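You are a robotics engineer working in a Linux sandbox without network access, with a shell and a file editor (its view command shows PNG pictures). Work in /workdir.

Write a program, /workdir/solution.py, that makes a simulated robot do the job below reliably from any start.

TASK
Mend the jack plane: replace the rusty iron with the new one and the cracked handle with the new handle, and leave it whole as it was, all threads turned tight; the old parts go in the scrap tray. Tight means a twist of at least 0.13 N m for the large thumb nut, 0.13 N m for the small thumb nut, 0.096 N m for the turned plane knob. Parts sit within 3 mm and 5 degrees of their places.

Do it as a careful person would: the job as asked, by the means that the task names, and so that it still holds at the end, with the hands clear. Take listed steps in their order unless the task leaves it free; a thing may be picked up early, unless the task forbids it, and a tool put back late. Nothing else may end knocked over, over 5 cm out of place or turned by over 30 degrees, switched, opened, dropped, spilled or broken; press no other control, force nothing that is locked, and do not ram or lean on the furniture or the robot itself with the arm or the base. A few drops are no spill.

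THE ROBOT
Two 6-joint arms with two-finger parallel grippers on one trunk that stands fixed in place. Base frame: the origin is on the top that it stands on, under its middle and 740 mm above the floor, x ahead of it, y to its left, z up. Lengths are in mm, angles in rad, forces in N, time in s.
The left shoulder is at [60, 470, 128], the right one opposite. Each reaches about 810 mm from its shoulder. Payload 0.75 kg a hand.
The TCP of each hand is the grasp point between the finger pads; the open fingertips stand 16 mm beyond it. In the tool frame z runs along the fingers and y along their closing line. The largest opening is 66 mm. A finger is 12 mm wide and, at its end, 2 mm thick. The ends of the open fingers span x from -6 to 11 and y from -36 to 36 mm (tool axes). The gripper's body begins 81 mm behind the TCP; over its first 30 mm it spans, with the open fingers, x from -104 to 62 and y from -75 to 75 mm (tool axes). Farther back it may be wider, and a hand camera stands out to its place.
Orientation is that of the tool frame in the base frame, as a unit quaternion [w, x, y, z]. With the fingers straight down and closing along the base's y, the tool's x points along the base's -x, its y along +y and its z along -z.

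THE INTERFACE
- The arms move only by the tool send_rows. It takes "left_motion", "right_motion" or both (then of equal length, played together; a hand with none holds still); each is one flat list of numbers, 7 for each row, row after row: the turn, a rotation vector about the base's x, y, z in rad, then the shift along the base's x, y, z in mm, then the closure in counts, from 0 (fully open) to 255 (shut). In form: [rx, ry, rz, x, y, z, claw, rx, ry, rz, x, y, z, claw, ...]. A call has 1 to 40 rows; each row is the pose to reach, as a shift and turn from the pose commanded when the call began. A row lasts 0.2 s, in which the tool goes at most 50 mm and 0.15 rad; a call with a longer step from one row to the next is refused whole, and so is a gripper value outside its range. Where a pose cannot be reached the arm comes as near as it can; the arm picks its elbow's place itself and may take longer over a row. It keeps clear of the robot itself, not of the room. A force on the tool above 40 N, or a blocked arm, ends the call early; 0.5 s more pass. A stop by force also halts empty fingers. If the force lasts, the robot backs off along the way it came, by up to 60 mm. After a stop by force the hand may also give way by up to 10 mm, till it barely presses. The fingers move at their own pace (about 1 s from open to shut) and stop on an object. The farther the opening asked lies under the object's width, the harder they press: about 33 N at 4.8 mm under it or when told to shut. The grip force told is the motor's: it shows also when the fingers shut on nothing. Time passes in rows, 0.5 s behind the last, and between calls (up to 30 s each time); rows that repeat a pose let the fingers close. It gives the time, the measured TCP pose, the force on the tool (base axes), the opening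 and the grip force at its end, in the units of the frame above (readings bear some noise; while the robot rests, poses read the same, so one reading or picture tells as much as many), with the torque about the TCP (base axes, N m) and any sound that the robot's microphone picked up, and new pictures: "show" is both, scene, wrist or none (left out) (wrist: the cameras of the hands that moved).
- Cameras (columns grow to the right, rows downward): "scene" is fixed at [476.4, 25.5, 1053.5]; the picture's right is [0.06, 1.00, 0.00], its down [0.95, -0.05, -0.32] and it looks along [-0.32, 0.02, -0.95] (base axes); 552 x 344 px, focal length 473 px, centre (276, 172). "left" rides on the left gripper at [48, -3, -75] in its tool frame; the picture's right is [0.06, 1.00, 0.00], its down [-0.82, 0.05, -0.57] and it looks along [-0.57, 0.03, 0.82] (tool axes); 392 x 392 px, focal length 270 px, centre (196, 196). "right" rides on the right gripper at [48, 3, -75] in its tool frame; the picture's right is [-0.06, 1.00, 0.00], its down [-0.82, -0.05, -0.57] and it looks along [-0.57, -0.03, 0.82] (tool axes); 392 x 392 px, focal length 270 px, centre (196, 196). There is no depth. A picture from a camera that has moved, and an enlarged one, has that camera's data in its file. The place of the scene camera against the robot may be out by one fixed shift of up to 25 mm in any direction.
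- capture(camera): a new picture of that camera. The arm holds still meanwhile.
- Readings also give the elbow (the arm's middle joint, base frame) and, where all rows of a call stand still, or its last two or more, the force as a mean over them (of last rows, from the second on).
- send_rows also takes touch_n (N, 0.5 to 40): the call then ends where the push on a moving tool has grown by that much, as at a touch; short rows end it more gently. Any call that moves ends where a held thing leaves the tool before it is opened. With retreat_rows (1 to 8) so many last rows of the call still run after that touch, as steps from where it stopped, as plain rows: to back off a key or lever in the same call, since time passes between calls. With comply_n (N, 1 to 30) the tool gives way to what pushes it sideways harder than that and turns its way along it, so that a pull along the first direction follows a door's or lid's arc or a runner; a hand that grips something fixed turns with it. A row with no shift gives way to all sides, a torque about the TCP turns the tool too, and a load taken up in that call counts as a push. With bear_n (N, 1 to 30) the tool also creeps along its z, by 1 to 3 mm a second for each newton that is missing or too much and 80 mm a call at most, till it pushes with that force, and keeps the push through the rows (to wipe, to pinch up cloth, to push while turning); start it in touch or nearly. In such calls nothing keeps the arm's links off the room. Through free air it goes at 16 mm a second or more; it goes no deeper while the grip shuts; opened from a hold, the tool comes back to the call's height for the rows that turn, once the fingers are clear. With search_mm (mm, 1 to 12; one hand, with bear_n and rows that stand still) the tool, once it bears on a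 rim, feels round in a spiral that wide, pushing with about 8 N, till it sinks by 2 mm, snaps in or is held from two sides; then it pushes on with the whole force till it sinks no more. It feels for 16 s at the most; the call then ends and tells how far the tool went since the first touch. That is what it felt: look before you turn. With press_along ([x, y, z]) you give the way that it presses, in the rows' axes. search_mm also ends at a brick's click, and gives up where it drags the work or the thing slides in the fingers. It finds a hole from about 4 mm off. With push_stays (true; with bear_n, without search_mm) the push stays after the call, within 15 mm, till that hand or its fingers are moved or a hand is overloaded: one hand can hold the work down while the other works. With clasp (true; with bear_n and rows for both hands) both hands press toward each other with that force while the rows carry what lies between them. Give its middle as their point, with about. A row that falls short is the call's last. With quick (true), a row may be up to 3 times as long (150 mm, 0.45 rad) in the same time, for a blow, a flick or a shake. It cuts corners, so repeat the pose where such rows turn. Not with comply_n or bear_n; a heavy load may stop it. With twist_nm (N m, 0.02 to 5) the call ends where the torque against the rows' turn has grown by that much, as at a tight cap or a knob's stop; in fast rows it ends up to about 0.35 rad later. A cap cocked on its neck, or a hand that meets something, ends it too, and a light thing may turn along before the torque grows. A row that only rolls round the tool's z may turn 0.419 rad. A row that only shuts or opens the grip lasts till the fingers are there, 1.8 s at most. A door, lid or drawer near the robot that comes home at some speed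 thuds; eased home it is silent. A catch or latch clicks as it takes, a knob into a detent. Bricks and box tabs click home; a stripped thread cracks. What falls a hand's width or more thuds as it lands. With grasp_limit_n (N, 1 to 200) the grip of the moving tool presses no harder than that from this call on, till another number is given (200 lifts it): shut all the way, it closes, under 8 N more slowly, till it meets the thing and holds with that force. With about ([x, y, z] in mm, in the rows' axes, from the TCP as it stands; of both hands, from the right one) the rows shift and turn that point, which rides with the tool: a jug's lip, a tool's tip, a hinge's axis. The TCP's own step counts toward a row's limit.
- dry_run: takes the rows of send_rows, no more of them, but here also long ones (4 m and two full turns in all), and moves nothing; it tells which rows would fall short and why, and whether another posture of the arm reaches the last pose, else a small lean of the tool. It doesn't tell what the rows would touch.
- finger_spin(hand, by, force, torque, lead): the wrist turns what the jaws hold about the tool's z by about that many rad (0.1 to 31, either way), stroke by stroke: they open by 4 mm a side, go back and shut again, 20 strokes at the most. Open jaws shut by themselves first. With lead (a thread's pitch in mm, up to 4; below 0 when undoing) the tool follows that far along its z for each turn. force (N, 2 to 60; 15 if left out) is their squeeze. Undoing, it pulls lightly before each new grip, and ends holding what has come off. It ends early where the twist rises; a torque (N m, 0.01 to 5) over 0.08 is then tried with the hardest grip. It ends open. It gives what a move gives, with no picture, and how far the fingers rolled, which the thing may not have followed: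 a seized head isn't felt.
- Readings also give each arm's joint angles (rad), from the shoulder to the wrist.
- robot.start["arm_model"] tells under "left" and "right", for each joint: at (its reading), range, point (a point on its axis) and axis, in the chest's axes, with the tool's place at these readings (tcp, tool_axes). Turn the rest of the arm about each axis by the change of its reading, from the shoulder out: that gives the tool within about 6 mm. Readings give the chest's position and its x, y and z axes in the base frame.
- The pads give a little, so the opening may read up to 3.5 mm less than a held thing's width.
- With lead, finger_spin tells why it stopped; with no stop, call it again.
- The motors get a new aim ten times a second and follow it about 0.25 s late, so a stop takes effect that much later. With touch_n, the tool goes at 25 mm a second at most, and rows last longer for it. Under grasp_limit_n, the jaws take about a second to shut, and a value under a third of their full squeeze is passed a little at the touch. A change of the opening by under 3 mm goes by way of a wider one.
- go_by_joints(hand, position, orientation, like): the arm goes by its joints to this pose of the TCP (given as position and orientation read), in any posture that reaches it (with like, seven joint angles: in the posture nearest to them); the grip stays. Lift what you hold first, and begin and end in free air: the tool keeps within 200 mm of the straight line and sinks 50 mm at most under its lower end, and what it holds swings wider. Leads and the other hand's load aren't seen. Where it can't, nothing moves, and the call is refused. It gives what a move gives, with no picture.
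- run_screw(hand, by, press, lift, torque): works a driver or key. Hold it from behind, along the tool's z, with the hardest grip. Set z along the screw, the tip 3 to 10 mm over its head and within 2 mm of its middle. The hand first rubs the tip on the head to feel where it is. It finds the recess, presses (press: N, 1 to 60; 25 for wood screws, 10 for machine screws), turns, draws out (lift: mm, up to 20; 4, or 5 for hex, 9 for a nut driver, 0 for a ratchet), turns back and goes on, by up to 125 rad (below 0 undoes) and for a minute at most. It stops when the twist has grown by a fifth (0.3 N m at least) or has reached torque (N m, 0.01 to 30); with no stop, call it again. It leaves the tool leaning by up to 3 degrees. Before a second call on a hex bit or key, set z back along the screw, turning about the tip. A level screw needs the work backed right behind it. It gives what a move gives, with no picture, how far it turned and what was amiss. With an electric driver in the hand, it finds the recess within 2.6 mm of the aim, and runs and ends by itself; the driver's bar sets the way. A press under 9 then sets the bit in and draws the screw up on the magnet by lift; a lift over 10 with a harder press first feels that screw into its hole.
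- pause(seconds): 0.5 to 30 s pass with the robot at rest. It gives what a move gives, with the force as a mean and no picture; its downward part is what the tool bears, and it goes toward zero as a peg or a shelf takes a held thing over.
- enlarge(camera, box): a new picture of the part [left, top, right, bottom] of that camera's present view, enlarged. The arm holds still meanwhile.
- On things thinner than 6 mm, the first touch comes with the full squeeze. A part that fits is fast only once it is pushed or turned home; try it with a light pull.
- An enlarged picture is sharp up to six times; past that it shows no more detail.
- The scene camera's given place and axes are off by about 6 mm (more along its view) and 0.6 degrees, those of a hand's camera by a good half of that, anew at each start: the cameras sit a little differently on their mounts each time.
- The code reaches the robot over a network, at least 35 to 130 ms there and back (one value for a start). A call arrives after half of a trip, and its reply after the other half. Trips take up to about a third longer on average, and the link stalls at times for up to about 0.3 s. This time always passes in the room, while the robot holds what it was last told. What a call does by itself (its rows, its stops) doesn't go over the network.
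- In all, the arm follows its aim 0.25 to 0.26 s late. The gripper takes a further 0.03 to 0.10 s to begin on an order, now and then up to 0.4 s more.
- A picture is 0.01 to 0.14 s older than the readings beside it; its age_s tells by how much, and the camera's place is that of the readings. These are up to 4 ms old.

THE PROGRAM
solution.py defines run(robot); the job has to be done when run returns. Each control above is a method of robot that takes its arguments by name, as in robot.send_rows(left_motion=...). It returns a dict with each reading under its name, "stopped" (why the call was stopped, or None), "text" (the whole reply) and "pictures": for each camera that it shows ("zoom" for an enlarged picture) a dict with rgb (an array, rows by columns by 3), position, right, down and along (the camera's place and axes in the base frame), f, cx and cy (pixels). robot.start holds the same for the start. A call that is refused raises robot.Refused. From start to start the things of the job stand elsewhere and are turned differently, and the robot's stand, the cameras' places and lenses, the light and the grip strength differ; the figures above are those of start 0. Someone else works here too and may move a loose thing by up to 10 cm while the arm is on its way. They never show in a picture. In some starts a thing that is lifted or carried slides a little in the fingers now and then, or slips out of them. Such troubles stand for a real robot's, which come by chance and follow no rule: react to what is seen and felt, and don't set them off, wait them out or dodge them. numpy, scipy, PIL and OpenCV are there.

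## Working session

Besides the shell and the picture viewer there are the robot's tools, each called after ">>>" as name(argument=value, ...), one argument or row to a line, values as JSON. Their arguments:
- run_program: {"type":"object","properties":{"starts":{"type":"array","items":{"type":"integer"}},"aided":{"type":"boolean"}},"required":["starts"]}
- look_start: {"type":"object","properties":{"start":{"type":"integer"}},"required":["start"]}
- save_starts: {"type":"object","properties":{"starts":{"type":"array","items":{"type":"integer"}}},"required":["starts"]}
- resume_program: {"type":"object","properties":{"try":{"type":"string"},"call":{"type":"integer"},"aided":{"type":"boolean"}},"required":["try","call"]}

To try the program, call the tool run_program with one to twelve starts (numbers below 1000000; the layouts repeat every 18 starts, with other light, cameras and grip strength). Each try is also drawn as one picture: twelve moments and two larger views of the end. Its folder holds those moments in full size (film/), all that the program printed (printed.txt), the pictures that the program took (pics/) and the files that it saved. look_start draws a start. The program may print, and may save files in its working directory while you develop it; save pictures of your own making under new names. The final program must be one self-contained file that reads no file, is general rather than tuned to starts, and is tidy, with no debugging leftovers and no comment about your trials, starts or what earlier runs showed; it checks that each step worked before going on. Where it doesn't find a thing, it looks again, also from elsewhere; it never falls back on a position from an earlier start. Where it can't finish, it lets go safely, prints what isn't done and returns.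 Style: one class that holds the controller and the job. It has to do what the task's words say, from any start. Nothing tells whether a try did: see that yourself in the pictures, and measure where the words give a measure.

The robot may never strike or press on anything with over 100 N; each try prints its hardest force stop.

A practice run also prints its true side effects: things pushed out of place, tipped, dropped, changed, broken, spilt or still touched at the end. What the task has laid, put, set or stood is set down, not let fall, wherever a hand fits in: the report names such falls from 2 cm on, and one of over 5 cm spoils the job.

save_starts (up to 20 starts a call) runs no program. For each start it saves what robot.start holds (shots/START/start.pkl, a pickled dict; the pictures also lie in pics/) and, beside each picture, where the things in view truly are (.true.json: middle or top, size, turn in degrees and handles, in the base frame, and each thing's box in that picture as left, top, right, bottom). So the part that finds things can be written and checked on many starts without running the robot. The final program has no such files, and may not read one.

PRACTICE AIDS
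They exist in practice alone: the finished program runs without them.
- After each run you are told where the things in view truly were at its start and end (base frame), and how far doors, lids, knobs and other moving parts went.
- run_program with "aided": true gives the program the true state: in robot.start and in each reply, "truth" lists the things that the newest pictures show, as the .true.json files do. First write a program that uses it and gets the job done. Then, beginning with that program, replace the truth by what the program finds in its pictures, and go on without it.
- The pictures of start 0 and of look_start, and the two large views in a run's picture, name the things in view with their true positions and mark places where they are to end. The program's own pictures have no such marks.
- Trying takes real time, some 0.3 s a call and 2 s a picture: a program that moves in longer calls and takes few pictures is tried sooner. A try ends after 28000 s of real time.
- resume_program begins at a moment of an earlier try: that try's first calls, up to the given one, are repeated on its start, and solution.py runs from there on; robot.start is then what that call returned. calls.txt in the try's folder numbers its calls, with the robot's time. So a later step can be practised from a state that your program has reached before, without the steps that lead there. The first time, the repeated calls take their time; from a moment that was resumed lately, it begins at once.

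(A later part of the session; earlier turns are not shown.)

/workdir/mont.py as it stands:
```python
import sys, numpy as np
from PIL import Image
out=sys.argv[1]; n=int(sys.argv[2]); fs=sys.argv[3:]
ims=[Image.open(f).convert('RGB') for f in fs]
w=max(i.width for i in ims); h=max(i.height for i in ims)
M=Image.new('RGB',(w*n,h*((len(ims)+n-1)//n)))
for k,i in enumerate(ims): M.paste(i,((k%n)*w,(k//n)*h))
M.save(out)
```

>>> run_program(
  starts=[6],
  aided=true,
)

```text
start 6: the program ran to its end; ended at 198 s after 97 calls; force stops 0; side effects: none; picture: runs/017_start6/film.png
truly, at the start (base frame, mm): jack plane middle [133.0, 35.0, 54.0], turned 104.0 degrees; new iron middle [266.0, 297.0, 14.0], turned 75.0 degrees; lever cap middle [138.0, 13.0, 26.0], turned 104.0 degrees; new handle middle [269.0, 170.0, 47.0], turned -165.0 degrees; turned plane knob middle [161.0, -82.0, 32.0], turned 104.0 degrees; large thumb nut middle [137.0, 19.0, 50.0], turned 104.0 degrees; small thumb nut middle [110.0, 130.0, 107.0], turned 104.0 degrees; rusty iron middle [137.0, 18.0, 16.0], turned 104.0 degrees; cracked handle middle [110.0, 130.0, 53.0], turned 104.0 degrees; iron rest middle [237.0, 305.0, 6.0], turned 75.0 degrees; scrap tray middle [160.0, -230.0, 14.0], turned 90.0 degrees
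truly, at the end (base frame, mm): jack plane middle [133.0, 35.0, 54.0], turned 104.0 degrees; new iron middle [266.0, 297.0, 14.0], turned 75.0 degrees; lever cap middle [138.0, 13.0, 26.0], turned 104.0 degrees; new handle middle [269.0, 170.0, 47.0], turned -165.0 degrees; turned plane knob middle [161.0, -82.0, 32.0], turned 104.0 degrees; large thumb nut middle [137.0, 19.0, 50.0], turned 104.0 degrees; small thumb nut middle [110.0, 130.0, 107.0], turned 104.0 degrees; rusty iron middle [137.0, 18.0, 16.0], turned 104.0 degrees; cracked handle middle [110.0, 130.0, 53.0], turned 104.0 degrees; iron rest middle [237.0, 305.0, 6.0], turned 75.0 degrees; scrap tray middle [160.0, -230.0, 14.0], turned 90.0 degrees
0 rad; no clear posture reaches the last pose from here)
100 320 left hand would fall short: row 32, 33, 34, 35, 36 (row 32: the arm would meet the robot's body; short by 7.0 mm and 0.0 rad; no clear posture reaches the last pose from here)
100 340 left hand would fall short: row 33, 34, 35, 36 (row 33: the arm would meet the robot's body; short by 5.0 mm and 0.0 rad; no clear posture reaches the last pose from here; it does with the tool turned by [-0.244, 0.087, 0.0] rad about the base axes)
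```

```bash
cd /workdir && grep -v '^$' runs/017_start6/printed.txt | sed 's/left hand would fall short//; s/, [0-9, ]* (/ (/' | cut -c1-150; ls runs/017_start6/pics; python3 mont.py /tmp/m.png 2 runs/017_start6/pics/*zoom*.png
```

```text
45 0 : row 29 (row 29: the arm would meet the robot's body; short by 7.0 mm and 0.0 rad; no clear posture reaches the last pose from here)
45 20 : row 29 (row 29: the arm would meet the robot's body; short by 7.0 mm and 0.0 rad; no clear posture reaches the last pose from here)
45 40 : row 26 (row 26: the arm would meet the robot's body; short by 6.0 mm and 0.0 rad; no clear posture reaches the last pose from here)
45 60 : row 24 (row 24: the arm would meet the robot's body; short by 4.0 mm and 0.0 rad; no clear posture reaches the last pose from here)
45 80 : row 24 (row 24: the arm would meet the robot's body; short by 6.0 mm and 0.0 rad; no clear posture reaches the last pose from here)
45 100 : row 8 (row 8: joint 6 at its end (1 is at the shoulder); short by 7.0 mm and 0.017 rad; no clear posture reaches the last pose from here)
45 120 : row 24 (row 24: the arm would meet the robot's body; short by 4.0 mm and 0.0 rad; no clear posture reaches the last pose from here)
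45 140 : row 28 (row 28: the arm would meet the robot's body; short by 8.0 mm and 0.0 rad; no clear posture reaches the last pose from here)
45 160 : row 23 (row 23: the arm would meet the robot's body; short by 5.0 mm and 0.0 rad; no clear posture reaches the last pose from here)
45 180 : row 21 (row 21: the arm would meet the robot's body; short by 8.0 mm and 0.0 rad; no clear posture reaches the last pose from here)
45 200 : row 23 (row 23: the arm would meet the robot's body; short by 5.0 mm and 0.0 rad; no clear posture reaches the last pose from here)
45 220 : row 28 (row 28: the arm would meet the robot's body; short by 8.0 mm and 0.0 rad; no clear posture reaches the last pose from here)
45 240 : row 24 (row 24: the arm would meet the robot's body; short by 4.0 mm and 0.0 rad; no clear posture reaches the last pose from here)
45 260 : row 24 (row 24: the arm would meet the robot's body; short by 5.0 mm and 0.0 rad; no clear posture reaches the last pose from here)
45 280 : row 24 (row 24: the arm would meet the robot's body; short by 6.0 mm and 0.0 rad; no clear posture reaches the last pose from here)
45 300 : row 24 (row 24: the arm would meet the robot's body; short by 4.0 mm and 0.0 rad; no clear posture reaches the last pose from here)
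45 320 : row 26 (row 26: the arm would meet the robot's body; short by 5.0 mm and 0.0 rad; no clear posture reaches the last pose from here)
45 340 : row 29 (row 29: the arm would meet the robot's body; short by 7.0 mm and 0.0 rad; no clear posture reaches the last pose from here)
100 0 : row 32 (row 32: the arm would meet the robot's body; short by 3.0 mm and 0.0 rad; no clear posture reaches the last pose from here; it does wi
100 20 : row 35 (row 35: the arm would meet the robot's body; short by 4.0 mm and 0.0 rad; no clear posture reaches the last pose from here; it does w
100 40 : row 32 (row 32: the arm would meet the robot's body; short by 8.0 mm and 0.0 rad; no clear posture reaches the last pose from here)
100 60 : row 30 (row 30: the arm would meet the robot's body; short by 7.0 mm and 0.0 rad; no clear posture reaches the last pose from here)
100 80 : row 29 (row 29: the arm would meet the robot's body; short by 6.0 mm and 0.0 rad; no clear posture reaches the last pose from here)
100 100 : row 7 (row 7: joint 6 at its end (1 is at the shoulder); short by 7.0 mm and 0.017 rad; no clear posture reaches the last pose from here)
100 120 : row 30 (row 30: the arm would meet the robot's body; short by 6.0 mm and 0.0 rad; no clear posture reaches the last pose from here)
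100 140 : row 35 (row 35: the arm would meet the robot's body; short by 6.0 mm and 0.0 rad; no clear posture reaches the last pose from here; it does 
100 160 : row 27 (row 27: the arm would meet the robot's body; short by 8.0 mm and 0.0 rad; no clear posture reaches the last pose from here; it does 
100 180 : row 24 (row 24: the arm would meet the robot's body; short by 4.0 mm and 0.0 rad; no clear posture reaches the last pose from here; it does 
100 200 : row 27 (row 27: the arm would meet the robot's body; short by 7.0 mm and 0.0 rad; no clear posture reaches the last pose from here; it does 
100 220 : row 33 (row 33: the arm would meet the robot's body; short by 4.0 mm and 0.0 rad; no clear posture reaches the last pose from here; it does 
100 240 : row 30 (row 30: the arm would meet the robot's body; short by 6.0 mm and 0.0 rad; no clear posture reaches the last pose from here)
100 260 : row 29 (row 29: the arm would meet the robot's body; short by 6.0 mm and 0.0 rad; no clear posture reaches the last pose from here)
100 280 : row 29 (row 29: the arm would meet the robot's body; short by 5.0 mm and 0.0 rad; no clear posture reaches the last pose from here)
100 300 : row 30 (row 30: the arm would meet the robot's body; short by 8.0 mm and 0.0 rad; no clear posture reaches the last pose from here)
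100 320 : row 32 (row 32: the arm would meet the robot's body; short by 7.0 mm and 0.0 rad; no clear posture reaches the last pose from here)
100 340 : row 33 (row 33: the arm would meet the robot's body; short by 5.0 mm and 0.0 rad; no clear posture reaches the last pose from here; it does 
000_left.json
000_left.png
000_right.json
000_right.png
000_scene.json
000_scene.png
103_scene.json
103_scene.png
104_zoom.json
104_zoom.png
109_scene.json
109_scene.png
110_zoom.json
110_zoom.png
113_scene.json
113_scene.png
114_zoom.json
114_zoom.png
119_scene.json
119_scene.png
120_zoom.json
120_zoom.png
```

View /tmp/m.png

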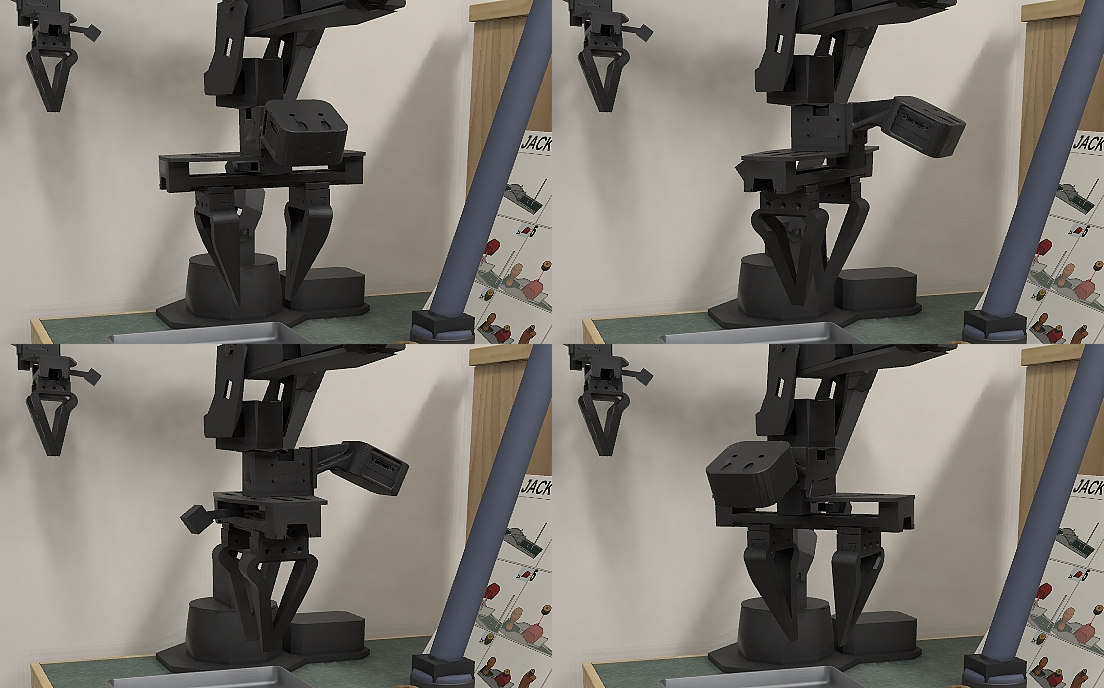

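```bash
cd /workdir && grep '>>' runs/015_start4/printed.txt | cut -c1-230 | awk 'NR<=8 || NR>19'; echo; grep -E '>>|STOP' runs/015_start2/printed.txt | cut -c1-250 | tail -42 | head -32
```

```text
>> tight 0 j5 1.449 lag -0.048 w 37.4 G 31.8 F [-2.0, 6.0, 0.0] Tz 0.67 rel [ 0.    1.54 49.37] jack  [154.0, 81.0, 54.0] 73.0 0 turne [118.0, -34.0, 32.0] 73.0 0 []
>> tight 1 j5 1.353 lag -0.052 w 37.5 G 32.4 F [-2.4, 6.6, -0.2] Tz 0.64 rel [-0.37  3.3  49.57] jack  [154.0, 81.0, 54.0] 73.0 0 turne [118.0, -34.0, 32.0] 73.0 0 []
>> tight 2 j5 1.23 lag -0.029 w 37.3 G 32.2 F [-3.6, 3.2, 1.3] Tz 0.3 rel [-0.8   4.15 49.57] jack  [155.0, 80.0, 54.0] 73.0 0 turne [119.0, -35.0, 32.0] 73.0 0 []
>> tight 3 j5 1.134 lag -0.033 w 36.9 G 32.1 F [-2.8, 2.8, 6.2] Tz 0.46 rel [-0.96  4.64 49.57] jack  [155.0, 79.0, 54.0] 73.0 0 turne [120.0, -36.0, 32.0] 73.0 0 []
>> tight 4 j5 1.047 lag -0.046 w 36.3 G 31.7 F [-3.6, 4.2, 0.1] Tz 0.59 rel [-0.9   5.14 49.71] jack  [155.0, 78.0, 54.0] 74.0 0 turne [122.0, -37.0, 32.0] 74.0 0 []
>> tight 5 j5 0.911 lag -0.01 w 33.0 G 31.7 F [-1.8, 3.3, 3.3] Tz 0.17 rel [-0.53  4.13 49.4 ] jack  [156.0, 75.0, 54.0] 75.0 0 turne [125.0, -41.0, 32.0] 75.0 0 []
>> tight 6 j5 0.815 lag -0.014 w 31.4 G 32.3 F [-1.4, 4.7, 1.6] Tz 0.22 rel [ 0.3   4.15 49.58] jack  [156.0, 75.0, 54.0] 75.0 0 turne [126.0, -41.0, 32.0] 75.0 0 []
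>> tight 7 j5 0.705 lag 0.0 w 0.0 G 25.1 F [-0.1, -1.6, -0.4] Tz 0.02 rel [-1.56  3.92 49.87] jack  [158.0, 67.0, 54.0] 78.0 0 turne [133.0, -51.0, 32.0] 81.0 0 []
>> tight 19 j5 -0.506 lag 0.011 w 0.0 G 25.0 F [-0.6, 4.5, -0.4] Tz -0.01 rel [-1.39  4.69 54.05] jack  [158.0, 67.0, 54.0] 78.0 0 turne [133.0, -51.0, 32.0] 81.0 0 []
>> tight 20 j5 -0.6 lag 0.005 w 0.0 G 24.7 F [-0.5, 4.2, 0.6] Tz 0.01 rel [-1.51  4.54 54.06] jack  [158.0, 67.0, 54.0] 78.0 0 turne [133.0, -51.0, 32.0] 81.0 0 []
>> tight 21 j5 -0.707 lag 0.012 w 0.0 G 25.0 F [-0.4, 0.0, 1.4] Tz 0.01 rel [-2.34  4.79 55.28] jack  [158.0, 67.0, 54.0] 78.0 0 turne [133.0, -51.0, 32.0] 81.0 0 []
>> open j5 -0.707 lag 0.012 w 49.1 G 0.0 F [-1.9, 8.6, 1.0] Tz 0.11 rel [-1.42  8.31 55.07] jack  [163.0, 60.0, 54.0] 84.0 0 turne [150.0, -59.0, 32.0] 86.0 0 []

>> pull 1.19 [1.1, -0.4, -12.7]
>> stroke 9 j5 2.58 lag 0.004 w 20.3 G 30.4 F [-0.7, -1.2, -0.1] Tz 0.0 rel [ 0.72 -0.41 25.71] jack  [160.0, 33.0, 54.0] 111.0 0 small [124.0, 124.0, 113.0] -119.0 1 []
>> pull 5.08 [-0.8, 0.3, -2.5]
>> lifted j5 2.581 lag 0.003 w 20.6 G 30.0 F [-0.6, -2.0, 0.1] Tz -0.01 rel [ 1.05  0.04 47.81] jack  [160.0, 33.0, 54.0] 111.0 0 small [124.0, 125.0, 135.0] -119.0 1 []
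>> above j5 2.578 lag -0.001 w 20.6 G 30.3 F [0.2, -0.4, -0.2] Tz 0.0 rel [-0.22  0.01 28.36] jack  [160.0, 33.0, 54.0] 111.0 0 small [124.0, 124.0, 116.0] -119.0 0 []
>> pressed j5 2.585 lag 0.001 w 20.6 G 30.1 F [0.0, 4.1, 19.0] Tz 0.04 rel [-0.03 -0.56 24.63] jack  [160.0, 33.0, 54.0] 111.0 0 small [124.0, 124.0, 113.0] -120.0 0 []
>> first j5 -1.419 lag 0.005 w 20.4 G 30.1 F [0.0, 2.6, 17.0] Tz 0.01 rel [ 0.43 -0.41 23.46] jack  [160.0, 33.0, 54.0] 111.0 0 small [124.0, 124.0, 112.0] 8.0 0 []
>> pull 1.99 [0.9, -0.4, -13.4]
>> on 1 j5 -1.428 lag 0.0 w 21.4 G 8.0 F [0.4, -3.3, -0.8] Tz 0.01 rel [ 0.56 -0.44 23.91] jack  [159.0, 35.0, 54.0] 111.0 0 small [124.0, 126.0, 112.0] 140.0 0 []
>> on 2 j5 -1.426 lag -0.002 w 21.1 G 8.0 F [-1.2, 3.6, -0.2] Tz 0.05 rel [ 0.97  0.17 23.91] jack  [159.0, 36.0, 54.0] 111.0 0 small [124.0, 127.0, 111.0] -84.0 0 []
>> on 3 j5 -1.426 lag -0.004 w 21.3 G 8.5 F [-0.1, 0.9, -0.3] Tz 0.08 rel [ 0.59  0.4  23.06] jack  [159.0, 36.0, 54.0] 111.0 0 small [124.0, 127.0, 110.0] 48.0 0 []
>> on 4 j5 -1.422 lag -0.008 w 20.9 G 9.5 F [0.5, -0.8, -0.7] Tz 0.02 rel [ 0.59 -0.47 22.8 ] jack  [159.0, 36.0, 54.0] 111.0 0 small [124.0, 127.0, 110.0] -175.0 0 []
>> on 5 j5 -1.428 lag 0.0 w 21.4 G 8.7 F [-1.5, -0.7, 0.4] Tz 0.0 rel [ 0.79  1.57 20.69] jack  [159.0, 36.0, 54.0] 111.0 0 small [123.0, 128.0, 109.0] -44.0 0 []
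>> on 6 j5 -1.429 lag 0.001 w 21.3 G 8.6 F [0.3, -4.5, 0.6] Tz 0.0 rel [ 0.41  0.6  19.98] jack  [159.0, 36.0, 54.0] 111.0 0 small [123.0, 128.0, 108.0] 90.0 0 []
>> on 7 j5 -1.426 lag -0.002 w 21.0 G 8.8 F [0.0, -0.3, 0.9] Tz 0.02 rel [ 0.29  1.19 20.35] jack  [159.0, 37.0, 54.0] 111.0 0 small [124.0, 128.0, 108.0] -140.0 0 []
>> on 8 j5 -1.421 lag -0.007 w 21.4 G 7.8 F [0.4, 1.3, 0.6] Tz 0.04 rel [ 0.44  0.71 20.79] jack  [159.0, 37.0, 54.0] 111.0 0 small [123.0, 128.0, 107.0] -7.0 0 []
  [164] send_rows {'show': 'wrist', 'twist_nm': 0.1} STOP stopped in row 12 (left hand): the torque grew by the amount asked; the commanded pose is now the measured one | time: 301.5 / left joints allow a turn about the tool's z of: [2.793, -3.142] /
>> on 9 j5 -0.258 lag 0.0 w 21.0 G 9.0 F [-0.1, 0.0, 0.1] Tz -0.04 rel [ 0.8  -0.01 20.4 ] jack  [159.0, 37.0, 54.0] 111.0 0 small [124.0, 129.0, 107.0] -135.0 0 []
>> tight 0 j5 1.463 lag -0.05 w 20.8 G 30.2 F [0.4, 1.8, -4.3] Tz 0.09 rel [ 0.87 -0.17 21.1 ] jack  [158.0, 38.0, 54.0] 111.0 0 small [123.0, 130.0, 107.0] -135.0 0 []
>> tight 1 j5 1.361 lag -0.048 w 20.3 G 30.5 F [-0.3, 1.5, -4.2] Tz 0.13 rel [ 0.82 -0.01 21.42] jack  [158.0, 38.0, 54.0] 111.0 0 small [123.0, 130.0, 107.0] -135.0 0 []
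>> tight 2 j5 1.265 lag -0.052 w 20.3 G 29.9 F [-0.4, 3.0, -0.6] Tz 0.21 rel [ 0.9   0.28 21.44] jack  [158.0, 38.0, 54.0] 111.0 0 small [123.0, 130.0, 107.0] -138.0 0 []
>> tight 3 j5 1.173 lag -0.06 w 20.4 G 29.8 F [0.1, 4.5, -0.1] Tz 0.29 rel [ 1.03  0.19 21.46] jack  [159.0, 38.0, 54.0] 111.0 0 small [124.0, 130.0, 107.0] -141.0 0 []
>> tight 4 j5 1.063 lag -0.05 w 20.5 G 29.4 F [-0.8, 4.0, -0.5] Tz 0.28 rel [ 0.96  0.01 21.47] jack  [159.0, 38.0, 54.0] 110.0 0 small [125.0, 130.0, 107.0] -143.0 0 []
>> tight 5 j5 0.969 lag -0.056 w 20.8 G 29.8 F [-0.7, 3.5, 0.0] Tz 0.25 rel [ 1.   -0.18 21.46] jack  [159.0, 37.0, 54.0] 110.0 0 small [126.0, 129.0, 107.0] -144.0 0 []
>> tight 6 j5 0.853 lag -0.04 w 20.3 G 29.9 F [-1.8, 3.1, 2.8] Tz 0.16 rel [ 1.    0.36 21.54] jack  [159.0, 36.0, 54.0] 110.0 0 small [126.0, 128.0, 107.0] -144.0 0 []
>> tight 7 j5 0.766 lag -0.053 w 20.2 G 29.9 F [-1.6, 2.6, 4.5] Tz 0.19 rel [ 0.94  0.07 21.34] jack  [160.0, 35.0, 54.0] 110.0 0 small [127.0, 127.0, 107.0] -145.0 0 []
>> tight 8 j5 0.653 lag -0.04 w 20.0 G 30.1 F [-0.7, 3.4, 4.1] Tz 0.14 rel [ 1.36  0.04 21.35] jack  [160.0, 34.0, 54.0] 109.0 0 small [127.0, 127.0, 107.0] -145.0 0 []
>> tight 9 j5 0.569 lag -0.056 w 19.4 G 30.4 F [0.2, 2.6, 2.3] Tz 0.37 rel [ 0.72 -0.93 21.31] jack  [160.0, 33.0, 54.0] 109.0 0 small [129.0, 125.0, 107.0] -147.0 0 []
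>> tight 10 j5 0.449 lag -0.036 w 18.7 G 30.0 F [1.8, 3.2, 4.4] Tz 0.11 rel [ 0.73 -1.13 21.37] jack  [160.0, 32.0, 54.0] 109.0 0 small [129.0, 124.0, 107.0] -151.0 0 []
>> tight 11 j5 0.349 lag -0.036 w 17.9 G 30.1 F [0.6, 2.8, 3.3] Tz 0.14 rel [ 0.81 -0.66 21.39] jack  [160.0, 30.0, 54.0] 109.0 0 small [128.0, 123.0, 107.0] -150.0 0 []
>> tight 12 j5 0.26 lag -0.047 w 17.4 G 30.5 F [0.5, 2.5, 2.3] Tz 0.3 rel [ 0.86 -0.82 21.34] jack  [160.0, 29.0, 54.0] 109.0 0 small [128.0, 122.0, 107.0] -151.0 0 []
>> tight 13 j5 0.14 lag -0.027 w 15.8 G 29.9 F [0.3, 2.9, 4.4] Tz 0.08 rel [ 0.95 -1.32 21.4 ] jack  [160.0, 28.0, 54.0] 109.0 0 small [128.0, 121.0, 107.0] -151.0 0 []
```

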